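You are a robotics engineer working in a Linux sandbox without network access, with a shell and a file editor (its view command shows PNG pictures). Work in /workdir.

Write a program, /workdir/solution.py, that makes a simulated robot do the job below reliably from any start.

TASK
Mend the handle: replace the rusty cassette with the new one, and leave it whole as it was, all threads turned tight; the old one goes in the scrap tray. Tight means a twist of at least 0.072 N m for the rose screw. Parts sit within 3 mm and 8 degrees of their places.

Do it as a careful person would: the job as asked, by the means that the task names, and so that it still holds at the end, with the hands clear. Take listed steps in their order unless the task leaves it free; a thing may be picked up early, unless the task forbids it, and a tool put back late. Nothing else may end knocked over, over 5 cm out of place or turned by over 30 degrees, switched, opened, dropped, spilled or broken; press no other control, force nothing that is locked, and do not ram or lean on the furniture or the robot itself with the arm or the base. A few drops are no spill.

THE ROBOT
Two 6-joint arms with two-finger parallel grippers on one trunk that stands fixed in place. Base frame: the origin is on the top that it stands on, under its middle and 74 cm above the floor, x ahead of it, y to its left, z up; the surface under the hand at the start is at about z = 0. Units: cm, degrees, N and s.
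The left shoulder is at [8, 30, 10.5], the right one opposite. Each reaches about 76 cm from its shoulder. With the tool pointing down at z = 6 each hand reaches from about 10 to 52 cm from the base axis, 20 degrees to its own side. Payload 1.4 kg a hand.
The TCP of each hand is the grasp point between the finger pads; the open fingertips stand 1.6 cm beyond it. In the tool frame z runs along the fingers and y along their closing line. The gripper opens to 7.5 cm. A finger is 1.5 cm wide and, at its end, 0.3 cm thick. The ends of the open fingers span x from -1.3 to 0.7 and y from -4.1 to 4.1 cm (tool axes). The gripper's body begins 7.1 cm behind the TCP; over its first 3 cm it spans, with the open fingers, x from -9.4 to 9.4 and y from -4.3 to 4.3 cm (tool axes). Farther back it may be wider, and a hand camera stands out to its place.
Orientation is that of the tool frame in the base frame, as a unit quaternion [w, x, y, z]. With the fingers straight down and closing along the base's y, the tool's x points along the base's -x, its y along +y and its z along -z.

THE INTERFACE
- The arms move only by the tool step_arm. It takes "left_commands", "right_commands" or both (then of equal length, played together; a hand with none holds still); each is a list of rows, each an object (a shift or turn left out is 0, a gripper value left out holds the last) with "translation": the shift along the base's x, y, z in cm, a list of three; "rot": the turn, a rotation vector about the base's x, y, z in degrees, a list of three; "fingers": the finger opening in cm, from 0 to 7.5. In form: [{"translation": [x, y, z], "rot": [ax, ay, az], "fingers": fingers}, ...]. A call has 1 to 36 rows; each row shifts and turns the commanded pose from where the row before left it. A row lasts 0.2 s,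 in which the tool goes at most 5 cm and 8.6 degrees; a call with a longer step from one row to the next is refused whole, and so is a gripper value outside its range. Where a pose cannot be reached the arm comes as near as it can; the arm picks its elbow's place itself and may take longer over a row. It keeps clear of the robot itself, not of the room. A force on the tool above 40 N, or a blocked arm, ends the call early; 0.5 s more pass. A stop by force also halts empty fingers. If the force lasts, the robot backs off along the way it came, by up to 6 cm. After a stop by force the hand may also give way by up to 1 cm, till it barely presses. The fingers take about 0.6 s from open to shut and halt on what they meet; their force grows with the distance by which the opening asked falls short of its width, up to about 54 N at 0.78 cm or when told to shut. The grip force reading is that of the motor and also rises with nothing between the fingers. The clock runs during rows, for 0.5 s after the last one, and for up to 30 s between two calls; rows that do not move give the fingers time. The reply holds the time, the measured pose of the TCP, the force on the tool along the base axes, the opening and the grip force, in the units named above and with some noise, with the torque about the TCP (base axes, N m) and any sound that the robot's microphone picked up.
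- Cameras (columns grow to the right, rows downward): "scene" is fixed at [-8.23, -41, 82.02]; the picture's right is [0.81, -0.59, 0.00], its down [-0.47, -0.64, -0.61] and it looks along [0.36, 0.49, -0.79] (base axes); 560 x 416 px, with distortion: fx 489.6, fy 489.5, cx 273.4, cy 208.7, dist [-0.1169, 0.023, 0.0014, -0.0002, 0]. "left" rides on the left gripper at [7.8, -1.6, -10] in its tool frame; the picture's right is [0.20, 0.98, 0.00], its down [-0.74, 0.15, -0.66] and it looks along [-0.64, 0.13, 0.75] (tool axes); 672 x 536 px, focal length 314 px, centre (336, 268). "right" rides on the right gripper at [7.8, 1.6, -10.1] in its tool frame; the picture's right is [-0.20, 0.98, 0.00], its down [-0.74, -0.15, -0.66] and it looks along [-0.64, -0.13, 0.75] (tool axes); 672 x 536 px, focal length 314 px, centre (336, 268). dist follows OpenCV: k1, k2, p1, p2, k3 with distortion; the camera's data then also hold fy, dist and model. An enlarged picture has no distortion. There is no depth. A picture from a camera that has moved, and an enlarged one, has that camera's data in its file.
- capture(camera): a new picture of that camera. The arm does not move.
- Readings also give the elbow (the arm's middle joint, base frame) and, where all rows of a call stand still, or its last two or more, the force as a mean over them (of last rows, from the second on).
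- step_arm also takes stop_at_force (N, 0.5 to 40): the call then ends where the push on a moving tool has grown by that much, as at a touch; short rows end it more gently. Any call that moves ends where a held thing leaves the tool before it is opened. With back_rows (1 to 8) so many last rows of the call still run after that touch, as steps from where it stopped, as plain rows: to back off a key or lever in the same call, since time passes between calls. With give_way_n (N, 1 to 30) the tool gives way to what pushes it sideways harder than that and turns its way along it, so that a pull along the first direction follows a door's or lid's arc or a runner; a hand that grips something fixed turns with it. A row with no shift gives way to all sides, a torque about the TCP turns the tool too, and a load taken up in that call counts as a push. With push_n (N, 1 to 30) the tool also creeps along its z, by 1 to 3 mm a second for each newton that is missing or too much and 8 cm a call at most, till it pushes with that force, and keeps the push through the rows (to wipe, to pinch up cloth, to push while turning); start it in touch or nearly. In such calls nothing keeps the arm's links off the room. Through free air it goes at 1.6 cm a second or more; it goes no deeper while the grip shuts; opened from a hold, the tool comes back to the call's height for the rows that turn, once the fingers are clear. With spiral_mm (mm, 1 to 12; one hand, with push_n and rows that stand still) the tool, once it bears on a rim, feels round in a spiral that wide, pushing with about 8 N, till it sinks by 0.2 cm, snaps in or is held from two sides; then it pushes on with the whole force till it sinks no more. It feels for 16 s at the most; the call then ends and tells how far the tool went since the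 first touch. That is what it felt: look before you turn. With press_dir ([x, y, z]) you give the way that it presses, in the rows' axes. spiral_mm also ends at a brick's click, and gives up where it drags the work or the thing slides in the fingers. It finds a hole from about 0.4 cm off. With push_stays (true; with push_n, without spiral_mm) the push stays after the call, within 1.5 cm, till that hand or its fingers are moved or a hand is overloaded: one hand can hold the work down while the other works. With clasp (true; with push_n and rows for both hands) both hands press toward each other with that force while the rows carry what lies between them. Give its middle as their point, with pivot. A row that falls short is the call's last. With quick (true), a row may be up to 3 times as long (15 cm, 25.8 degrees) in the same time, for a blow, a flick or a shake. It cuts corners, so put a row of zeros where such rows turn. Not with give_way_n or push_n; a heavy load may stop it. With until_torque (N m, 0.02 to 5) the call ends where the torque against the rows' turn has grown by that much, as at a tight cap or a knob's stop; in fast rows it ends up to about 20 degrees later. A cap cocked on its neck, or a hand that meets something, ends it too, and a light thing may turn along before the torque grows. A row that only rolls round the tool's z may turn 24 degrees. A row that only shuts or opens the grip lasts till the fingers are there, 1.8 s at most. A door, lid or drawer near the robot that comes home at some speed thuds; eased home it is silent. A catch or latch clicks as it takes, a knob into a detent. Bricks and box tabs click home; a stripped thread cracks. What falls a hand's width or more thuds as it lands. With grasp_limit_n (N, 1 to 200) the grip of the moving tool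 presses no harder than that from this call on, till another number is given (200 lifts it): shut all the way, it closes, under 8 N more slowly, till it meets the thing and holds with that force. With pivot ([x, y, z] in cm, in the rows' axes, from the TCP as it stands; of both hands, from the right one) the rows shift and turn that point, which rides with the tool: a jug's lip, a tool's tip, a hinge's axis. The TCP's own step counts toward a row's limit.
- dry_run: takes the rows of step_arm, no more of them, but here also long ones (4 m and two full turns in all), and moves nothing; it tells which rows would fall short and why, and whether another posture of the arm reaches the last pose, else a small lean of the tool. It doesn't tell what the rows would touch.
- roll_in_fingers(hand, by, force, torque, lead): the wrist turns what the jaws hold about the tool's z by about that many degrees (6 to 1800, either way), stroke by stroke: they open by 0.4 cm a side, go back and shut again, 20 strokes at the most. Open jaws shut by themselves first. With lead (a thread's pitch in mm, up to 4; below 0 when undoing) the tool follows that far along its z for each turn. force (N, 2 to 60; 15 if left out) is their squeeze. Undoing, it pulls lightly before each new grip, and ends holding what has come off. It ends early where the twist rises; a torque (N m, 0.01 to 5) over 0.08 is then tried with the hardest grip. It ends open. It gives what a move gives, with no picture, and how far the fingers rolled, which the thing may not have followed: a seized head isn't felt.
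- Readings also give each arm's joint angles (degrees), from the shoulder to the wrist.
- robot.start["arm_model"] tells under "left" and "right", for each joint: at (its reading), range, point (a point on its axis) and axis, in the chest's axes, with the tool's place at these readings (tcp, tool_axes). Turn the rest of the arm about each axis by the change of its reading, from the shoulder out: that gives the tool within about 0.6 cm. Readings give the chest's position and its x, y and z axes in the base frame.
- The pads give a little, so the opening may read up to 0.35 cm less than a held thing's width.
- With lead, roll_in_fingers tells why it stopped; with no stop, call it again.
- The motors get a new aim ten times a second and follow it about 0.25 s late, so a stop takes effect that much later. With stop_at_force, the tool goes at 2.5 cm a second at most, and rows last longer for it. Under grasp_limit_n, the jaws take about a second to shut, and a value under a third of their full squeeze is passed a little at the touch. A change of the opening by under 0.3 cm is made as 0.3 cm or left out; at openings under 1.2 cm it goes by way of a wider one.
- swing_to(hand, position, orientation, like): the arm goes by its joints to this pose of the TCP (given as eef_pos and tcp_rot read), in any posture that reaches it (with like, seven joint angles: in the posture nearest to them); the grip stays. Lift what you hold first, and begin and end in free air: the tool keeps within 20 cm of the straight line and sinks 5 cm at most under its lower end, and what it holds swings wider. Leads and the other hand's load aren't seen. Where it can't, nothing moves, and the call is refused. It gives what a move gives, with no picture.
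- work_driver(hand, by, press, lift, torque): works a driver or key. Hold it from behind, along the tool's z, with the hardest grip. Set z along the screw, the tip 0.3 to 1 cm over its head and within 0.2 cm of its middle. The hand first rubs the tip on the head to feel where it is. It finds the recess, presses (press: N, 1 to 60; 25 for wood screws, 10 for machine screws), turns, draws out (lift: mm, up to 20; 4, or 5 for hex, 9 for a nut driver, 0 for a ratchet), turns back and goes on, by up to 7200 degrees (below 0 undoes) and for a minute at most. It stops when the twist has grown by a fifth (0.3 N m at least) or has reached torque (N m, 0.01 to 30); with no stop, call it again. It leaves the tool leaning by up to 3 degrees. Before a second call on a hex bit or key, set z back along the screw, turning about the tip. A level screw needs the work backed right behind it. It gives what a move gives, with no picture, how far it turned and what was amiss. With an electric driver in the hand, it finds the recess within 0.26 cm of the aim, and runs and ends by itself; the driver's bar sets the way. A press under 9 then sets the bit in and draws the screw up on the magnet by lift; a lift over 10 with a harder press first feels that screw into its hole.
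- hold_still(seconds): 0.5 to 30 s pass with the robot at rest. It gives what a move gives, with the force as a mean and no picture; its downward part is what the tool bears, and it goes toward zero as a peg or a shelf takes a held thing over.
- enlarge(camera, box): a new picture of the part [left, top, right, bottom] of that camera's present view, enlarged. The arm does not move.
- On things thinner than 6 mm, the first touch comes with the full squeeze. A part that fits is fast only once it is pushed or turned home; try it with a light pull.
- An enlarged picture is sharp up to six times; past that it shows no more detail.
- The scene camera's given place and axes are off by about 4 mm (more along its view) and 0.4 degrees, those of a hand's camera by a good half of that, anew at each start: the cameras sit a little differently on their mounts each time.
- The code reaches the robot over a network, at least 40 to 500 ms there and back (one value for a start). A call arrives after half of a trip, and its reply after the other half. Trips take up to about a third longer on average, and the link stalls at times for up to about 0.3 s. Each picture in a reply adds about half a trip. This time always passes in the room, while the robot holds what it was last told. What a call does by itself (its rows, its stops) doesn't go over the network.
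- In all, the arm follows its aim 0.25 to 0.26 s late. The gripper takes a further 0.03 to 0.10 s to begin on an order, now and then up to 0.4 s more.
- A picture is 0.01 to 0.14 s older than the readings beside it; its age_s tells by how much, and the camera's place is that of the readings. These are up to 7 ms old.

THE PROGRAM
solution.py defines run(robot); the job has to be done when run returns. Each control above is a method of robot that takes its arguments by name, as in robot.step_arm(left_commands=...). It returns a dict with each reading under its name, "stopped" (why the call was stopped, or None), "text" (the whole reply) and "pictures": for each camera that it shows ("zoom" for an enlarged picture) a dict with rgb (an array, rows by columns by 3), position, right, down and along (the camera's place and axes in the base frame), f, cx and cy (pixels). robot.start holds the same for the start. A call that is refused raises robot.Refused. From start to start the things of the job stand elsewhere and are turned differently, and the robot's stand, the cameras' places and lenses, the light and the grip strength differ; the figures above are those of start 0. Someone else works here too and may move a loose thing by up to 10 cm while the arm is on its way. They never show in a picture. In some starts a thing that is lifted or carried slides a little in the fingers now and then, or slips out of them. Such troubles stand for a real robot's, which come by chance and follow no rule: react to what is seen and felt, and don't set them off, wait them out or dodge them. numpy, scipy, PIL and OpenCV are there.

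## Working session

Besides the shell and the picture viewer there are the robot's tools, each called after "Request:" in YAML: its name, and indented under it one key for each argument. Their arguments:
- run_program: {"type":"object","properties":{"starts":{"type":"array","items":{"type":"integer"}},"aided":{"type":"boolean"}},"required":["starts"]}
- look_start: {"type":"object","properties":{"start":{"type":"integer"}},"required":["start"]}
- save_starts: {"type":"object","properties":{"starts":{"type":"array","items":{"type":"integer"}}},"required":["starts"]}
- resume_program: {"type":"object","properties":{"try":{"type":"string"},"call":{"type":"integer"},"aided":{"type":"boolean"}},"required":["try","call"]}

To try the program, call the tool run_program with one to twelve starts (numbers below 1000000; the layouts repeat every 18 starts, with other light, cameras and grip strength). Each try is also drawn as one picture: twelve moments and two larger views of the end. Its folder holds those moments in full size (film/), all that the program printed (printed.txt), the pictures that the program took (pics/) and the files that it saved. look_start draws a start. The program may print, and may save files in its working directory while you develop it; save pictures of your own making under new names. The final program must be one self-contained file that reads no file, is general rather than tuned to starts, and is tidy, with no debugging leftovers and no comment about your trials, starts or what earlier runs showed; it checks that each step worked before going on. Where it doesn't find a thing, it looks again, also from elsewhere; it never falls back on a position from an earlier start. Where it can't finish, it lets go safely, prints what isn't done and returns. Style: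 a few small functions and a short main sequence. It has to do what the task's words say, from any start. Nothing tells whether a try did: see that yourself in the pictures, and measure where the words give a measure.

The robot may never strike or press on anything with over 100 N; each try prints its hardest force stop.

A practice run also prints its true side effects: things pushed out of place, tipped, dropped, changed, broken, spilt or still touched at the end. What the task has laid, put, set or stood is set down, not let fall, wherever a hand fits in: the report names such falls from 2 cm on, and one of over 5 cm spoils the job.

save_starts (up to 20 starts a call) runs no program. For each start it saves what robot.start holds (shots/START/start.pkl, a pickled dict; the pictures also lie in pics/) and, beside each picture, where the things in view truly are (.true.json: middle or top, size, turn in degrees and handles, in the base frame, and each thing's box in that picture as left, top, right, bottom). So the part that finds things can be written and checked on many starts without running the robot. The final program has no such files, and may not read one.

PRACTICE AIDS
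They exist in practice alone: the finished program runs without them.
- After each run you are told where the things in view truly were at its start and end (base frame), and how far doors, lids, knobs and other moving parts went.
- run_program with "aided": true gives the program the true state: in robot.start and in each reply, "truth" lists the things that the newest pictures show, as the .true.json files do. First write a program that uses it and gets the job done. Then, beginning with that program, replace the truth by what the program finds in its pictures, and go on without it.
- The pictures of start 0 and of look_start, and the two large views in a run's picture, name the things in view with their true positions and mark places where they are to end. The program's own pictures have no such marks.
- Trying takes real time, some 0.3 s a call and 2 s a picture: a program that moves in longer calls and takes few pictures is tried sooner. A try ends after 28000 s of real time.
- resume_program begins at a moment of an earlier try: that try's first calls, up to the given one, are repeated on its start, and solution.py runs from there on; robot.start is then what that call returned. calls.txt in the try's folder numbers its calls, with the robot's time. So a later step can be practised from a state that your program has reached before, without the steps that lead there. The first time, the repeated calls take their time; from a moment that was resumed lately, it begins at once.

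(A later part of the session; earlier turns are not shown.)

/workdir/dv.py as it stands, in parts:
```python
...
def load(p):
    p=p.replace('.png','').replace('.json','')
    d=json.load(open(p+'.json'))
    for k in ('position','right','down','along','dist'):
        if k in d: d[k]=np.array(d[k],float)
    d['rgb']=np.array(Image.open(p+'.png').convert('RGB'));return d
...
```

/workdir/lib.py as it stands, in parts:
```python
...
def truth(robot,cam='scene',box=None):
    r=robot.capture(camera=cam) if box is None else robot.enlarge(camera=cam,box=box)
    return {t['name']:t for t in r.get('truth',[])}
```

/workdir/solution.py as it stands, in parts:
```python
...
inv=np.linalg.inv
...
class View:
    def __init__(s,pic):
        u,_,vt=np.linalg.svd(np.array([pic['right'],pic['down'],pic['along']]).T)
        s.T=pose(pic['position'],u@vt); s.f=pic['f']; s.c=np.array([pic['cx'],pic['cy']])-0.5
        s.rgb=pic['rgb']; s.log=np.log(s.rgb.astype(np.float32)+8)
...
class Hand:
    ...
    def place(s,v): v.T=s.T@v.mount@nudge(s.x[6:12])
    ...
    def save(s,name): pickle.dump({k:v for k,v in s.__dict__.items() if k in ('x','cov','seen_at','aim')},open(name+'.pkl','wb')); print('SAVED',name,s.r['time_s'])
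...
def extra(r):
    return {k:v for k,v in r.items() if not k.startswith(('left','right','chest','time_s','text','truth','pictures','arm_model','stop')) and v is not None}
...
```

View /workdir/tmp/a.png

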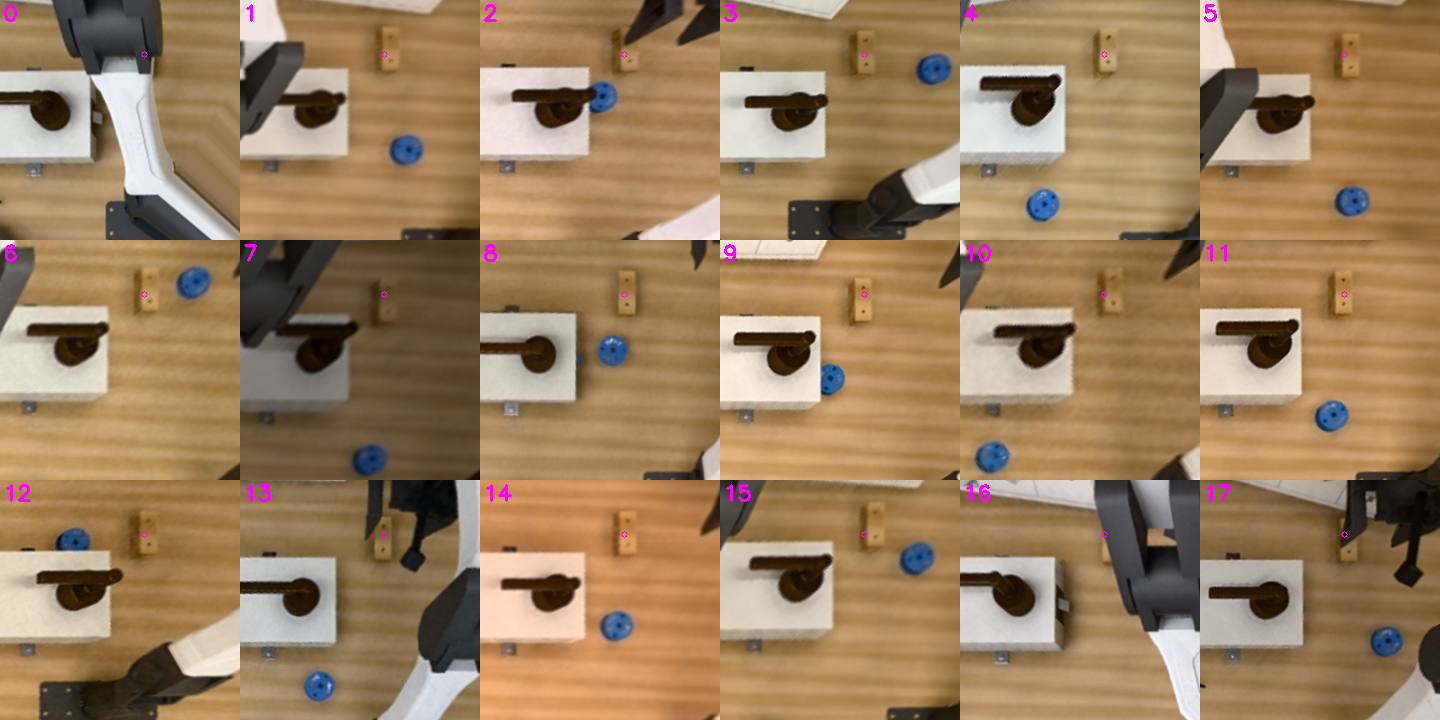

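```bash
cd /workdir
mkdir -p src; cat > build.sh <<'E'
if [ "$1" = final ]; then cat src/[1-4]_*.py | grep -v '#DEV$' > solution.py; else cat src/[1-4]_*.py src/dev.py $@ > solution.py; fi
python3 -m py_compile solution.py
E
cat > src/1_geo.py <<'E'
"""Replace the rusty spring cassette of a door handle.

Lever and cover are pulled off, the screws are undone with the fingertips and travel in the rose
plate, the cassettes are swapped, and all is put back. Units are cm, degrees and N. Poses are 4x4
matrices in the door's frame: the base's axes, with the origin on the table under the spindle.
"""
from dataclasses import dataclass

import cv2
import numpy as np
from numpy.linalg import inv, norm
from scipy import ndimage
from scipy.optimize import least_squares
from scipy.spatial.transform import Rotation

DOOR_TOP, PLATE_TOP, SPINDLE_TOP = 3.5, 5.3, 8.5
DOOR = np.array([[-7, -6, DOOR_TOP], [7, -6, DOOR_TOP], [7, 15, DOOR_TOP], [-7, 15, DOOR_TOP]])
SCREWS = (1.8, -1.8)        # their places along y
TIP = 1.6                   # from the TCP to the fingertips
TIGHT = 0.072               # N m


class Failed(Exception):
    """A step did not work."""


# ---------------------------------------------------------------- geometry

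def rot(vector):
    return cv2.Rodrigues(np.radians(np.asarray(vector, float)))[0]


def rotvec(R):
    return np.degrees(cv2.Rodrigues(R)[0].ravel())


def pose(p=(0, 0, 0), R=np.eye(3)):
    T = np.eye(4)
    T[:3, :3], T[:3, 3] = R, p
    return T


def flat(x, y, z, yaw=0):
    return pose([x, y, z], rot([0, 0, yaw]))


def nudge(x):
    return pose(x[:3], rot(x[3:6]))


def about(point, vector):
    R = rot(vector)
    return pose(point - R @ point, R)


def raised(T, dz):
    return pose([0, 0, dz]) @ T


def down(yaw, lean=0):
    """Fingers down, the camera looking toward yaw, and the fingers leaning that way."""
    return rot([0, 0, yaw]) @ rot([0, -lean, 0]) @ np.diag([-1.0, 1, -1])


def apply(T, points):
    return np.asarray(points, float) @ T[:3, :3].T + T[:3, 3]


def unit(v):
    return v / np.maximum(norm(v, axis=-1, keepdims=True), 1e-9)


def wrap(angle, period=360):
    return (angle + period / 2) % period - period / 2


def heading(v):
    return np.degrees(np.arctan2(v[1], v[0]))


def yaw_of(T):
    return heading(T[:, 1]) - 90


def tilt_of(T):
    return np.degrees(np.arccos(np.clip(T[2, 2], -1, 1)))


def grid(*axes):
    return np.stack(np.meshgrid(*axes, indexing="ij"), -1).reshape(-1, len(axes))


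def outside(points, x0, x1, y0, y1):
    """How far the points lie outside a rectangle, seen from above."""
    x, y = points[..., 0], points[..., 1]
    return np.hypot(x - np.clip(x, x0, x1), y - np.clip(y, y0, y1))


E
cat > src/3_hand.py <<'E'
# ---------------------------------------------------------------- the arms

JOINTS = [0, 1, 3, 4, 5, 6]
# How far the readings may be off: joints, camera mount, base, sag and wrist, which last, and the
# play of the tool's pose, which changes with the posture.
DOUBT = np.r_[1, .7, 1.2, 3, 3, 4, [.17] * 3, [.2] * 3, 1, 1, .7, .5, [.3] * 3, [.06] * 3, [.2] * 3]
MOUNT, PLAY = slice(6, 12), slice(19, 25)


class Hand:
    """One arm, which learns from its camera how far its readings are from the truth."""

    def __init__(self, robot, side):
        self.robot, self.side = robot, side
        model, chest = robot.start["arm_model"][side], np.array(robot.start["chest position"])
        self.axis, self.point, self.zero, self.range = (
            np.array(model[key])[JOINTS] for key in ("axis", "point", "at", "range"))
        self.point = self.point + chest
        axes = Rotation.from_matrix(np.transpose(model["tool_axes"])).as_matrix()
        self.rest = pose(model["tcp"] + chest, axes)
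        self.origin = np.zeros(3)
        self.error, self.cov, self.learnt_at = np.zeros(len(DOUBT)), np.diag(DOUBT ** 2), np.zeros(6)
        self.heard = ""
        self.take(robot.start)
        self.aim = self.read
        self.wide = self.view(robot.start["pictures"][side])

    def take(self, reply):
        w, x, y, z = reply[self.side + "_tcp_rot"]
        self.read = pose(reply[self.side + "_eef_pos"], Rotation.from_quat([x, y, z, w]).as_matrix())
        self.q = np.array(reply[self.side + "_joint angles"])[JOINTS]
        self.width = reply[self.side + "_grip_width"]
        self.force = np.array(reply.get(self.side + "_mean force", reply[self.side + "_force"]))
        self.twist = reply[self.side + "_moment"][2]
        self.heard += str(reply.get("heard", ""))
        self.reply = reply  #DEV

    def chain(self, q):
        """The tool's pose at these joint angles, and each joint's axis and place."""
        T, axes, points = np.eye(4), [], []
        for axis, point, turn in zip(self.axis, self.point, q - self.zero):
            axes.append(T[:3, :3] @ axis)
            points.append(apply(T, point))
            T = T @ about(point, axis * turn)
        return T @ self.rest, np.array(axes), np.array(points)

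    def joints(self, read):
        """The joint angles for a pose, or None."""
        q, azimuth = self.zero.copy(), heading(read[:3, 3] - self.point[0])
        q[0], q[5] = azimuth * self.axis[0, 2], wrap(yaw_of(read) - azimuth) * self.axis[5, 2]
        for _ in range(12):
            T, axes, points = self.chain(q)
            miss = np.r_[read[:3, 3] - T[:3, 3], rotvec(read[:3, :3] @ T[:3, :3].T)]
            if abs(miss).max() < .01:
                return q
            J = np.r_[np.radians(np.cross(axes, T[:3, 3] - points)).T, axes.T]
            step = np.linalg.solve(J.T @ J + 1e-6 * np.eye(6), J.T @ miss)
            q = q + step * min(1, 25 / abs(step).max())
        return None

    def fading(self, q):
        keep = np.ones(len(DOUBT))
        keep[PLAY] = np.exp(-norm((q - self.learnt_at) * [1, 1, 1, 1, 1, .2]) / 15)
        return keep

    def true(self, read, q, error=None):
        """Where the tool truly is when it reads so."""
        e = self.error * self.fading(q) if error is None else error
        _, axes, points = self.chain(q)
        turns = e[:6].copy()
        turns[1] += e[15] * (norm(points[3, :2] - points[0, :2]) / 35 - 1)
        T = pose(e[12:15] - self.origin)
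        for axis, point, turn in zip(axes, points, turns):
            T = T @ about(point, axis * turn)
        T = T @ pose(e[16:19] @ [axes[4], np.cross(axes[5], axes[4]), axes[5]]) @ read
        return pose(T[:3, 3] + e[19:22], rot(e[22:25]) @ T[:3, :3])

    @property
    def tool(self):
        return self.true(self.read, self.q)

    @property
    def base(self):
        return self.point[0] - self.origin

    def order(self, goal):
        """The reading at which the tool truly is at the goal, and its joint angles or None."""
        read, q = pose(self.origin) @ goal, self.q
        for _ in range(2):
            read = read @ inv(self.true(read, q)) @ goal
            q = self.joints(read)
            if q is None:
                return read, None
        return read @ inv(self.true(read, q)) @ goal, q

    def reaches(self, goal):
        q = self.order(goal)[1]
        return q is not None and q[2] > 20 and min((q - self.range[:, 0]).min(), (self.range[:, 1] - q).min()) > 2

    # ---- moving

    def step(self, rows, **options):
        """Plays rows while the other hand holds its pose. Tells whether they ran to the end."""
        for i in range(0, len(rows), 36):
            commands = {side + "_commands": [{}] * len(rows[i:i + 36]) for side in ("left", "right")}
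            commands[self.side + "_commands"] = rows[i:i + 36]
            reply = self.robot.step_arm(**commands, **options)
            self.take(reply)
            if reply["stopped"]:
                print("   stop:", reply["stopped"][:110], self.tool[:3, 3])  #DEV
                self.aim = self.read
                return False
        return True

    def follow(self, goals, speed=2.5, fingers=None, **options):
        """Goes straight from goal to goal; the wrist turns by its joints, so within their ranges."""
        rows, last, last_q = [], self.aim, self.q
        for goal in goals:
            read, q = self.order(goal)
            if q is None:
                raise Failed(f"the {self.side} hand cannot reach {goal[:3, 3].round(1)}")
            start, swing = last[:3, 3], abs(q - last_q) @ [1, 0, 0, 0, 1, 1] + abs((q - last_q)[1:4].sum())
            count = int(max(norm(read[:3, 3] - start) / speed, swing / 8)) + 1
            for t in np.arange(1, count + 1) / count:
                R = self.chain(last_q + t * (q - last_q))[0][:3, :3] if swing > 16 else rot(
                    rotvec(read[:3, :3] @ last[:3, :3].T) / (1 + count * (1 - t))) @ last[:3, :3]
                now = pose(start + t * (read[:3, 3] - start), R)
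                rows += rows_between(last, now)
                last = now
            last_q = q
        if fingers is not None:
            rows[0]["fingers"] = fingers
        self.aim = last
        return self.step(rows + [{}], **options)

    def move(self, goal, **options):
        return self.follow([goal], **options)

    def settle(self, goal, within=.07):
        """In free air: takes out what the soft joints have left of the way to the goal."""
        read = self.order(goal)[0]
        rows = rows_between(self.aim, read)
        self.aim = read
        if norm(rows[0]["translation"]) > .03 or norm(rows[0]["rot"]) > .2:
            self.step(rows + [{}])
        for gain in (.9, .7, .6):
            shift, turn = read[:3, 3] - self.read[:3, 3], rotvec(read[:3, :3] @ self.read[:3, :3].T)
            if norm(shift) < within and norm(turn) < .7:
                break
            self.step(rows_between(pose(), nudge(gain * np.r_[shift, turn])) + [{}])

    def grip(self, opening):
        self.step([{"fingers": opening}, {}, {}])

    # ---- seeing

    def view(self, picture):
        view = View(picture)
        view.mount = inv(self.read) @ view.T
        view.T = self.camera(view)
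        return view

    def camera(self, view):
        return self.tool @ view.mount @ nudge(self.error[MOUNT])

    def look(self):
        self.wide = self.view(self.robot.capture(camera=self.side)["pictures"][self.side])
        return self.wide

    def zoom(self, point, span):
        """An enlarged picture of span cm round a point."""
        self.wide.T = self.camera(self.wide)
        size = self.wide.size
        half = size / 2 * np.clip(span * self.wide.scale(point) / size[1], 1 / 6, .9)
        middle = np.clip(self.wide.project(point), half, size - half)
        box = [int(round(edge)) for edge in np.r_[middle - half, middle + half]]
        return self.view(self.robot.enlarge(camera=self.side, box=box)["pictures"]["zoom"])

    def learn(self, view, misfit):
        """Kalman update of the arm's errors by misfit(tool, camera), unless that is implausible."""
        keep = self.fading(self.q)
        root = np.linalg.cholesky(self.cov * np.outer(keep, keep) + np.diag(DOUBT ** 2 * (1 - keep ** 2) + 1e-10))

        def residuals(z):
            error = self.error * keep + root @ z
            tool = self.true(self.read, self.q, error)
            return np.r_[misfit(tool, tool @ view.mount @ nudge(error[MOUNT])), z]

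        fit = least_squares(residuals, np.zeros(len(DOUBT)), method="lm", ftol=1e-3)
        self.cost = fit.cost  #DEV
        if fit.cost > 14:
            return False
        self.error, self.learnt_at = self.error * keep + root @ fit.x, self.q
        self.cov = root @ inv(fit.jac.T @ fit.jac) @ root.T
        view.T = self.camera(view)
        return True

    def sight_door(self, first=False):
        """Corrects the arm's errors by the door's edges. Tells whether enough of them were seen."""
        view = self.look()
        before = self.tool  #DEV
        if first:
            view.T = inv(match_door(view, grid(np.arange(-5, 5, .5), np.arange(-5, 5, .5), [-8, -4, 0, 4, 8]))) @ view.T
        edges = door_edges(view, 24 if first else 10)
        for kept in [edges] + [edges[:i] + edges[i + 1:] for i in range(len(edges))]:
            if len(kept) >= (3 if first else 2) and self.learn(view, lambda _, camera: edge_misfit(camera, kept)):
                print("   door", self.side, len(kept), "of", len(edges), round(self.cost, 1), self.tool[:3, 3] - before[:3, 3], rotvec(self.tool[:3, :3] @ before[:3, :3].T))  #DEV
                return True
        print("   door NOT SEEN", self.side, len(edges)); dump("nodoor", self, view)  #DEV
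        return False

    def sight_tip(self, side):
        """Corrects the camera's place on the hand by one fingertip."""
        corner = np.array([.57, side * (self.width / 2 + .15), TIP])
        view = self.zoom(apply(self.tool, corner), 0)
        pixel = fingertip(view)
        dump("tip", self, view)  #DEV
        return pixel is not None and self.learn(
            view, lambda tool, camera: (view.project(apply(tool, corner), camera) - pixel) / 2.5)


def rows_between(a, b):
    shift, turn = b[:3, 3] - a[:3, 3], rotvec(b[:3, :3] @ a[:3, :3].T)
    count = int(max(norm(shift) / 4.5, norm(turn) / 8.4)) + 1
    return [{"translation": (shift / count).tolist(), "rot": (turn / count).tolist()} for _ in range(count)]


E
cat > src/2_see.py <<'E'
# ---------------------------------------------------------------- pictures

class View:
    """A picture with its camera's pose T; log holds the colours' logarithms."""

    def __init__(self, picture):
        u, _, vt = np.linalg.svd(np.transpose([picture["right"], picture["down"], picture["along"]]))
        self.T = pose(picture["position"], u @ vt)
        self.f, self.centre = picture["f"], np.array([picture["cx"], picture["cy"]]) - .5
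        rgb = np.ascontiguousarray(picture["rgb"])
        if picture.get("dist") is not None:
            K = np.array([[self.f, 0, self.centre[0]], [0, picture["fy"], self.centre[1]], [0, 0, 1]])
            rgb = cv2.undistort(rgb, K, np.array(picture["dist"], float))
        self.size = np.array(rgb.shape[1::-1])
        self.log = np.log(rgb.astype(np.float32) + 8)

    def project(self, points, camera=None):
        c = apply(inv(self.T if camera is None else camera), points)
        return self.centre + self.f * c[..., :2] / np.maximum(c[..., 2:], .5)

    def rays(self, pixels):
        xy = (np.asarray(pixels, float) - self.centre) / self.f
        return np.concatenate([xy, np.ones_like(xy[..., :1])], -1)

    def hit(self, pixels, z, camera=None):
        """Where the pixels' rays meet the plane at height z."""
        T = self.T if camera is None else camera
        rays = self.rays(pixels) @ T[:3, :3].T
        return T[:3, 3] + rays * (z - T[2, 3]) / rays[..., 2:]

    def shows(self, pixels, margin=3):
        return np.all((pixels > margin) & (pixels < self.size - 1 - margin), axis=-1)

    def scale(self, point):
        """Pixels a cm at the point."""
        return self.f / max(apply(inv(self.T), point)[2], 1)

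    def blurred(self, sigma):
        return cv2.GaussianBlur(self.log, (0, 0), sigma)


def sample(image, pixels):
    pixels = pixels.astype(np.float32)
    return cv2.remap(image, pixels[..., 0], pixels[..., 1], cv2.INTER_LINEAR, borderMode=cv2.BORDER_REPLICATE)


def placed(points, places):
    """The points at each of the places (x, y, yaw)."""
    turned = (points[:, 0] + 1j * points[:, 1]) * np.exp(1j * np.radians(places[:, 2:]))
    return np.stack([turned.real + places[:, :1], turned.imag + places[:, 1:2], 0 * turned.real + points[:, 2]], -1)


def mean_at(view, image, points, places, unseen):
    """For each place, the image's mean over the points."""
    pixels = view.project(placed(points, places))
    return np.where(view.shows(pixels), sample(image, pixels), unseen).mean(1)


def match_door(view, places):
    """The place that best shows a white slab with a dark brown handle on it and none round it."""
    image = view.blurred(1)
    pale, light = image[..., 2] - image[..., 0], image[..., 1]
    bright = light > np.percentile(light, 60) - .7
    wood, white = np.percentile(pale[bright], [20, 97])
    slab = np.clip((pale - wood) / (white - wood) * 3 - 1, 0, 1).astype(np.float32) * bright
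    brown = (~bright & (pale < (wood + white) / 2)).astype(np.float32)
    table = (1 - slab) * np.where(bright, 1, .5).astype(np.float32)
    points = grid(np.arange(-8, 8.1, 2), np.linspace(-7, 16, 12), [DOOR_TOP])
    within = outside(points, -7, 7, -6, 15) == 0
    handle = np.r_[grid([-1.5, 0, 1.5], [-1.5, 0, 1.5], [6.1]), grid([0], np.arange(11), [9.8])]
    score = (mean_at(view, slab, points[within], places, .4) + mean_at(view, table, points[~within], places, .5)
             + .7 * mean_at(view, brown, handle, places, .2))
    x, y, yaw = places[score.argmax()]
    return flat(x, y, 0, yaw)


def door_edges(view, reach):
    """The edges of the door's top, each as (number, two rays through it, its doubt in pixels)."""
    image = view.blurred(.8)
    pixels = view.project(grid(np.linspace(-5, 5, 15), np.linspace(-4, 13, 21), [DOOR_TOP]))
    pixels = pixels[view.shows(pixels)]
    if len(pixels) < 10:
        return []
    colours = sample(image, pixels[None])[0]
    white = np.median(colours[colours[:, 2] >= np.percentile(colours[:, 2], 90) - .2], axis=0)
    edges = []
    for k in range(4):
        a, b = DOOR[k], DOOR[(k + 1) % 4]
        points = np.linspace(a, b, 100)[2:-2]
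        points = points[view.shows(view.project(points), -reach / 2)]
        pixels = view.project(points)
        if len(points) < 12 or norm(pixels[-1] - pixels[0]) < 30:
            continue
        normal = unit(pixels[-1] - pixels[0])[::-1] * [1, -1]
        normal *= np.sign(normal @ (view.project(points[0] + np.cross(b - a, [0, 0, .01])) - pixels[0]))
        face = np.mean((view.project(points - [0, 0, DOOR_TOP]) - pixels) @ normal)
        found = white_edge(view, image, white, pixels[0], pixels[-1], normal, reach, face > 4)
        if found is not None:
            edges.append((k, unit(view.rays(found)), .3 if face < 0 else 3 if face < 5 else .6))
    return edges


def white_edge(view, image, white, start, end, normal, reach, innermost):
    """Two pixels on the straight line near start-end at which the white ends, or None."""
    count = int(norm(end - start) / 3)
    base, offsets, each = np.linspace(start, end, count), np.arange(-reach - 6, reach + 7), np.arange(count)
    pixels = base[:, None] + offsets[:, None] * normal
    profile = sample(image, pixels)
    drop = -np.gradient(profile[..., 1:].mean(-1), axis=1)
    inner, outer = np.roll(profile, 3, 1), np.roll(profile, -4, 1)
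    votes = (np.clip(drop / .03, 0, 1) * view.shows(pixels) * (outer[..., 0] > inner[..., 0] - .8)
             * (abs(inner[..., 2] - inner[..., 0] - white[2] + white[0]) < .13) * (inner[..., 2] > white[2] - .6))
    ends = grid(*[np.arange(2 * reach + 1) + 6] * 2)
    lines = np.rint(np.linspace(ends[:, 0], ends[:, 1], count).T).astype(int)
    score = (votes * (1 + drop))[each, lines].sum(1)
    best, rivals = score.argmax(), score * np.all(ends < ends[score.argmax()] - 3, axis=1)
    if innermost and rivals.max() > score[best] / 2:
        best = rivals.argmax()
    near = lines[best][:, None] + np.arange(-2, 3)
    peak = near[each, drop[each[:, None], near].argmax(1)]
    before, at, after = (drop[each, peak + i] for i in (-1, 0, 1))
    offset = offsets[peak] + (before - after) / 2 / np.minimum(before - 2 * at + after, -1e-6)
    good = (votes[each, peak] > .4) & (at >= before) & (at >= after)
    for tolerance in (1.5, 1, .7, .7):
        if good.sum() < max(10, count / 6):
            return None
        line = np.polyfit(each[good], offset[good], 1)
        good &= abs(np.polyval(line, each) - offset) < tolerance
    along = each[good].mean() + each[good].std() * np.array([-1, 1])
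    return start + np.outer(along / (count - 1), end - start) + np.outer(np.polyval(line, along), normal)


def edge_misfit(camera, edges):
    return np.concatenate([rays @ camera[:3, :3].T @ unit(np.cross(DOOR[k] - camera[:3, 3], DOOR[(k + 1) % 4] - DOOR[k]))
                           * 314 / doubt for k, rays, doubt in edges])


def fingertip(view):
    """The pixel of the near corner of the dark finger in an enlarged picture, or None."""
    red = view.blurred(1.5)[..., 0]
    finger, ground = np.percentile(red, [8, 60])
    labels, _ = ndimage.label(red < .35 * finger + .65 * ground)
    if not labels[-1].any():
        return None
    rows, columns = np.nonzero(labels == np.bincount(labels[-1][labels[-1] > 0]).argmax())
    points = view.hit(np.c_[columns, rows], TIP, view.mount)
    front = points[:, 0].max()
    if not .3 < np.ptp(points[points[:, 0] > front - .4, 1]) < .65:
        return None
    return view.project([front, points[points[:, 0] > front - .06, 1].mean(), TIP], view.mount)


E
cat > src/dev.py <<'E'
import pickle, copy, time
np.set_printoptions(precision=2, suppress=True, linewidth=200)
DUMPS = [0]
TRUTH = {}
def dump(name, hand, view, **more):
    DUMPS[0] += 1
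    v = dict(view.__dict__); v["log"] = cv2.imencode(".png", np.rint(np.exp(view.log) - 8).clip(0, 255).astype(np.uint8))[1]
    v = {k: x for k, x in v.items() if k in ("T", "f", "centre", "size", "log", "mount")}
    pickle.dump(dict(view=v, tool=hand.tool, side=hand.side, width=hand.width, origin=hand.origin, error=hand.error, truth=TRUTH.get("now"), **more), open(f"d{DUMPS[0]:03d}_{name}.pkl", "wb"))
class Spy:
    def __init__(s, robot): s.r = robot; s.start = robot.start; s.Refused = robot.Refused; s.n = 0; TRUTH["start"] = robot.start.get("truth")
    def __getattr__(s, name):
        def call(**k):
            r = getattr(s.r, name)(**k); s.n += 1
            if "truth" in r and r.get("pictures"): TRUTH["now"] = r["truth"]
            if r.get("heard"): print("   HEARD", r["heard"], "at", r.get("time_s"))
            if "time_s" in r: TRUTH["t"] = r["time_s"]
            TRUTH["n"] = s.n
            return r
        return call
def true_things(word):
    return [(t["centre"], t["yaw"], t.get("tilt")) for t in TRUTH.get("now") or [] if word in t["name"] and "centre" in t]
E
cat > off.py <<'E'
"""offline helpers: from off import *"""
import glob,os,sys,json
exec(''.join(open(f).read() for f in sorted(glob.glob('/workdir/src/[1-4]_*.py')))+open('/workdir/src/dev.py').read())
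from PIL import Image
def dump(*a,**k): pass
def ld(f):
    d=pickle.load(open(f,'rb')); v=View.__new__(View); v.__dict__.update(d['view']); v.rgb=cv2.imdecode(v.log,1); v.log=np.log(v.rgb.astype(np.float32)+8); d['view']=v; return d
def sheet(ims,cols,out='/workdir/tmp/a.png',sc=1):
    ims=[cv2.resize(np.ascontiguousarray(i),None,fx=sc,fy=sc,interpolation=cv2.INTER_AREA) for i in ims]
    h=max(i.shape[0] for i in ims);w=max(i.shape[1] for i in ims);M=np.zeros((h*((len(ims)+cols-1)//cols),w*cols,3),np.uint8)
    for k,i in enumerate(ims): M[h*(k//cols):h*(k//cols)+i.shape[0],w*(k%cols):w*(k%cols)+i.shape[1]]=i
    Image.fromarray(M).save(out)
def rgb(v,gamma=1): return (255*((np.exp(v.log)-8).clip(0,255)/255)**gamma).astype(np.uint8)
def dots(im,uv,c=(255,0,255),r=1):
    for q in np.reshape(uv,(-1,2)): cv2.circle(im,tuple(int(x) for x in np.rint(q)),r,c,-1)
    return im
def label(im,t): cv2.putText(im,str(t),(5,28),0,.9,(0,255,0),2); return im
E
cat > t.py <<'E'
from off import *
for s in range(18):
    S=pickle.load(open(f'shots/{s}/start.pkl','rb')); v=View(S['pictures']['scene'])
    c=[t['centre'] for t in json.load(open(f'shots/{s}/pics/000_scene.true.json'))['things'] if t['name']=='rose cover'][0]
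    t=time.time(); T=match_door(v,grid(np.arange(15,45,.5),np.arange(-35,25,.5),[0])); print(s,T[:2,3]-c[:2],end='; ')
print(time.time()-t)
class R: pass
for st in (1,7,0,14):
    D,M=pickle.load(open(f'runs/005_start{st}/cal.pkl','rb')); r=R(); r.start=pickle.load(open(f'shots/{st}/start.pkl','rb')); out=[]
    for d in D:
        h=Hand(r,d['side']); h.origin=d['c']*[1,1,0]+[.6,-.5,0]; h.read=pose(d['p'],d['R']); h.q=d['q'][JOINTS]
        r.capture=lambda camera:{'pictures':{camera:d['pic']}}
        import io,contextlib
        with contextlib.redirect_stdout(io.StringIO()): ok=h.sight_door(True)
        out.append(round(h.cost,1) if ok else None)
    print(st,*out)
E
export OMP_NUM_THREADS=1; time python3 t.py
```

```text
0 [0. 1.]; 1 [ 0.5 -0.5]; 2 [0.5 1.5]; 3 [0. 1.]; 4 [0.5 0.5]; 5 [-0.5 -1. ]; 6 [0. 0.]; 7 [-2.  0.]; 8 [0.5 0. ]; 9 [-1.5  1. ]; 10 [-0.5 -0.5]; 11 [-0.5  1. ]; 12 [0.  1.5]; 13 [-0.5  0. ]; 14 [0. 0.]; 15 [ 0.5 -1. ]; 16 [-1.5 -0.5]; 17 [-0.5 -0.5]; 0.07403802871704102
1 0.6 0.7 0.3 0.2 0.3 0.3 0.3 0.3 0.3 0.3 0.3 0.4 0.3 0.3 0.4 0.3 0.3 0.3 0.7 0.4 0.8 1.0 0.7 0.6 0.6 0.7 0.8 0.7 0.6 None 0.9 0.6 0.7 0.6 0.7 0.9
7 0.5 0.5 0.5 0.4 0.5 0.4 0.5 0.5 0.7 0.4 0.5 0.4 0.5 0.5 0.5 0.5 0.5 0.3 2.6 2.2 2.3 2.2 2.0 7.1 2.2 2.3 2.3 2.2 2.5 2.5 2.3 2.6 1.6 2.3 2.4 10.1
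0 1.1 0.6 0.7 0.6 0.8 0.6 0.7 0.6 0.6 0.6 0.8 0.8 0.6 0.7 0.5 0.8 0.6 0.5 0.9 1.0 0.8 0.8 0.6 0.6 0.6 0.8 0.6 0.6 0.8 0.7 0.6 0.8 0.6 0.8 0.7 0.6
14 2.4 1.9 2.3 1.4 2.4 1.6 2.3 1.7 1.7 1.6 2.4 2.6 2.1 2.5 1.8 2.7 1.4 1.9 None 5.3 5.4 4.9 5.6 5.3 13.8 5.4 5.4 5.4 4.5 5.5 5.9 5.1 3.3 5.0 None None
real	0m12.810s
user	0m12.129s
sys	0m0.658s
```

```bash
cd /workdir && ls && cat build.sh && cat src/1_geo.py src/2_see.py
```

```text
arm.py
build.sh
cal1.py
cal2.py
cal3.py
dv.py
exp1.py
exp2.py
exp3.py
exp4.py
exp5.py
exp6.py
exp7.py
exp8.py
kin.py
lib.py
mk.sh
mont.py
off.py
pics
runs
shots
solution.py
src
start0
t.py
tmp
vis.py
if [ "$1" = final ]; then cat src/[1-4]_*.py | grep -v '#DEV$' > solution.py; else cat src/[1-4]_*.py src/dev.py $@ > solution.py; fi
python3 -m py_compile solution.py
"""Replace the rusty spring cassette of a door handle.

Lever and cover are pulled off, the screws are undone with the fingertips and travel in the rose
plate, the cassettes are swapped, and all is put back. Units are cm, degrees and N. Poses are 4x4
matrices in the door's frame: the base's axes, with the origin on the table under the spindle.
"""
from dataclasses import dataclass

import cv2
import numpy as np
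from numpy.linalg import inv, norm
from scipy import ndimage
from scipy.optimize import least_squares
from scipy.spatial.transform import Rotation

DOOR_TOP, PLATE_TOP, SPINDLE_TOP = 3.5, 5.3, 8.5
DOOR = np.array([[-7, -6, DOOR_TOP], [7, -6, DOOR_TOP], [7, 15, DOOR_TOP], [-7, 15, DOOR_TOP]])
SCREWS = (1.8, -1.8)        # their places along y
TIP = 1.6                   # from the TCP to the fingertips
TIGHT = 0.072               # N m


class Failed(Exception):
    """A step did not work."""


# ---------------------------------------------------------------- geometry

def rot(vector):
    return cv2.Rodrigues(np.radians(np.asarray(vector, float)))[0]


def rotvec(R):
    return np.degrees(cv2.Rodrigues(R)[0].ravel())


def pose(p=(0, 0, 0), R=np.eye(3)):
    T = np.eye(4)
    T[:3, :3], T[:3, 3] = R, p
    return T


def flat(x, y, z, yaw=0):
    return pose([x, y, z], rot([0, 0, yaw]))


def nudge(x):
    return pose(x[:3], rot(x[3:6]))


def about(point, vector):
    R = rot(vector)
    return pose(point - R @ point, R)


def raised(T, dz):
    return pose([0, 0, dz]) @ T


def down(yaw, lean=0):
    """Fingers down, the camera looking toward yaw, and the fingers leaning that way."""
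    return rot([0, 0, yaw]) @ rot([0, -lean, 0]) @ np.diag([-1.0, 1, -1])


def apply(T, points):
    return np.asarray(points, float) @ T[:3, :3].T + T[:3, 3]


def unit(v):
    return v / np.maximum(norm(v, axis=-1, keepdims=True), 1e-9)


def wrap(angle, period=360):
    return (angle + period / 2) % period - period / 2


def heading(v):
    return np.degrees(np.arctan2(v[1], v[0]))


def yaw_of(T):
    return heading(T[:, 1]) - 90


def tilt_of(T):
    return np.degrees(np.arccos(np.clip(T[2, 2], -1, 1)))


def grid(*axes):
    return np.stack(np.meshgrid(*axes, indexing="ij"), -1).reshape(-1, len(axes))


def outside(points, x0, x1, y0, y1):
    """How far the points lie outside a rectangle, seen from above."""
    x, y = points[..., 0], points[..., 1]
    return np.hypot(x - np.clip(x, x0, x1), y - np.clip(y, y0, y1))


# ---------------------------------------------------------------- pictures

class View:
    """A picture with its camera's pose T; log holds the colours' logarithms."""

    def __init__(self, picture):
        u, _, vt = np.linalg.svd(np.transpose([picture["right"], picture["down"], picture["along"]]))
        self.T = pose(picture["position"], u @ vt)
        self.f, self.centre = picture["f"], np.array([picture["cx"], picture["cy"]]) - .5
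        rgb = np.ascontiguousarray(picture["rgb"])
        if picture.get("dist") is not None:
            K = np.array([[self.f, 0, self.centre[0]], [0, picture["fy"], self.centre[1]], [0, 0, 1]])
            rgb = cv2.undistort(rgb, K, np.array(picture["dist"], float))
        self.size = np.array(rgb.shape[1::-1])
        self.log = np.log(rgb.astype(np.float32) + 8)

    def project(self, points, camera=None):
        c = apply(inv(self.T if camera is None else camera), points)
        return self.centre + self.f * c[..., :2] / np.maximum(c[..., 2:], .5)

    def rays(self, pixels):
        xy = (np.asarray(pixels, float) - self.centre) / self.f
        return np.concatenate([xy, np.ones_like(xy[..., :1])], -1)

    def hit(self, pixels, z, camera=None):
        """Where the pixels' rays meet the plane at height z."""
        T = self.T if camera is None else camera
        rays = self.rays(pixels) @ T[:3, :3].T
        return T[:3, 3] + rays * (z - T[2, 3]) / rays[..., 2:]

    def shows(self, pixels, margin=3):
        return np.all((pixels > margin) & (pixels < self.size - 1 - margin), axis=-1)

    def scale(self, point):
        """Pixels a cm at the point."""
        return self.f / max(apply(inv(self.T), point)[2], 1)

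    def blurred(self, sigma):
        return cv2.GaussianBlur(self.log, (0, 0), sigma)


def sample(image, pixels):
    pixels = pixels.astype(np.float32)
    return cv2.remap(image, pixels[..., 0], pixels[..., 1], cv2.INTER_LINEAR, borderMode=cv2.BORDER_REPLICATE)


def placed(points, places):
    """The points at each of the places (x, y, yaw)."""
    turned = (points[:, 0] + 1j * points[:, 1]) * np.exp(1j * np.radians(places[:, 2:]))
    return np.stack([turned.real + places[:, :1], turned.imag + places[:, 1:2], 0 * turned.real + points[:, 2]], -1)


def mean_at(view, image, points, places, unseen):
    """For each place, the image's mean over the points."""
    pixels = view.project(placed(points, places))
    return np.where(view.shows(pixels), sample(image, pixels), unseen).mean(1)


def match_door(view, places):
    """The place that best shows a white slab with a dark brown handle on it and none round it."""
    image = view.blurred(1)
    pale, light = image[..., 2] - image[..., 0], image[..., 1]
    bright = light > np.percentile(light, 60) - .7
    wood, white = np.percentile(pale[bright], [20, 97])
    slab = np.clip((pale - wood) / (white - wood) * 3 - 1, 0, 1).astype(np.float32) * bright
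    brown = (~bright & (pale < (wood + white) / 2)).astype(np.float32)
    table = (1 - slab) * np.where(bright, 1, .5).astype(np.float32)
    points = grid(np.arange(-8, 8.1, 2), np.linspace(-7, 16, 12), [DOOR_TOP])
    within = outside(points, -7, 7, -6, 15) == 0
    handle = np.r_[grid([-1.5, 0, 1.5], [-1.5, 0, 1.5], [6.1]), grid([0], np.arange(11), [9.8])]
    score = (mean_at(view, slab, points[within], places, .4) + mean_at(view, table, points[~within], places, .5)
             + .7 * mean_at(view, brown, handle, places, .2))
    x, y, yaw = places[score.argmax()]
    return flat(x, y, 0, yaw)


def door_edges(view, reach):
    """The edges of the door's top, each as (number, two rays through it, its doubt in pixels)."""
    image = view.blurred(.8)
    pixels = view.project(grid(np.linspace(-5, 5, 15), np.linspace(-4, 13, 21), [DOOR_TOP]))
    pixels = pixels[view.shows(pixels)]
    if len(pixels) < 10:
        return []
    colours = sample(image, pixels[None])[0]
    white = np.median(colours[colours[:, 2] >= np.percentile(colours[:, 2], 90) - .2], axis=0)
    edges = []
    for k in range(4):
        a, b = DOOR[k], DOOR[(k + 1) % 4]
        points = np.linspace(a, b, 100)[2:-2]
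        points = points[view.shows(view.project(points), -reach / 2)]
        pixels = view.project(points)
        if len(points) < 12 or norm(pixels[-1] - pixels[0]) < 30:
            continue
        normal = unit(pixels[-1] - pixels[0])[::-1] * [1, -1]
        normal *= np.sign(normal @ (view.project(points[0] + np.cross(b - a, [0, 0, .01])) - pixels[0]))
        face = np.mean((view.project(points - [0, 0, DOOR_TOP]) - pixels) @ normal)
        found = white_edge(view, image, white, pixels[0], pixels[-1], normal, reach, face > 4)
        if found is not None:
            edges.append((k, unit(view.rays(found)), .3 if face < 0 else 3 if face < 5 else .6))
    return edges


def white_edge(view, image, white, start, end, normal, reach, innermost):
    """Two pixels on the straight line near start-end at which the white ends, or None."""
    count = int(norm(end - start) / 3)
    base, offsets, each = np.linspace(start, end, count), np.arange(-reach - 6, reach + 7), np.arange(count)
    pixels = base[:, None] + offsets[:, None] * normal
    profile = sample(image, pixels)
    drop = -np.gradient(profile[..., 1:].mean(-1), axis=1)
    inner, outer = np.roll(profile, 3, 1), np.roll(profile, -4, 1)
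    votes = (np.clip(drop / .03, 0, 1) * view.shows(pixels) * (outer[..., 0] > inner[..., 0] - .8)
             * (abs(inner[..., 2] - inner[..., 0] - white[2] + white[0]) < .13) * (inner[..., 2] > white[2] - .6))
    ends = grid(*[np.arange(2 * reach + 1) + 6] * 2)
    lines = np.rint(np.linspace(ends[:, 0], ends[:, 1], count).T).astype(int)
    score = (votes * (1 + drop))[each, lines].sum(1)
    best, rivals = score.argmax(), score * np.all(ends < ends[score.argmax()] - 3, axis=1)
    if innermost and rivals.max() > score[best] / 2:
        best = rivals.argmax()
    near = lines[best][:, None] + np.arange(-2, 3)
    peak = near[each, drop[each[:, None], near].argmax(1)]
    before, at, after = (drop[each, peak + i] for i in (-1, 0, 1))
    offset = offsets[peak] + (before - after) / 2 / np.minimum(before - 2 * at + after, -1e-6)
    good = (votes[each, peak] > .4) & (at >= before) & (at >= after)
    for tolerance in (1.5, 1, .7, .7):
        if good.sum() < max(10, count / 6):
            return None
        line = np.polyfit(each[good], offset[good], 1)
        good &= abs(np.polyval(line, each) - offset) < tolerance
    along = each[good].mean() + each[good].std() * np.array([-1, 1])
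    return start + np.outer(along / (count - 1), end - start) + np.outer(np.polyval(line, along), normal)


def edge_misfit(camera, edges):
    return np.concatenate([rays @ camera[:3, :3].T @ unit(np.cross(DOOR[k] - camera[:3, 3], DOOR[(k + 1) % 4] - DOOR[k]))
                           * 314 / doubt for k, rays, doubt in edges])


def fingertip(view):
    """The pixel of the near corner of the dark finger in an enlarged picture, or None."""
    red = view.blurred(1.5)[..., 0]
    finger, ground = np.percentile(red, [8, 60])
    labels, _ = ndimage.label(red < .35 * finger + .65 * ground)
    if not labels[-1].any():
        return None
    rows, columns = np.nonzero(labels == np.bincount(labels[-1][labels[-1] > 0]).argmax())
    points = view.hit(np.c_[columns, rows], TIP, view.mount)
    front = points[:, 0].max()
    if not .3 < np.ptp(points[points[:, 0] > front - .4, 1]) < .65:
        return None
    return view.project([front, points[points[:, 0] > front - .06, 1].mean(), TIP], view.mount)
```

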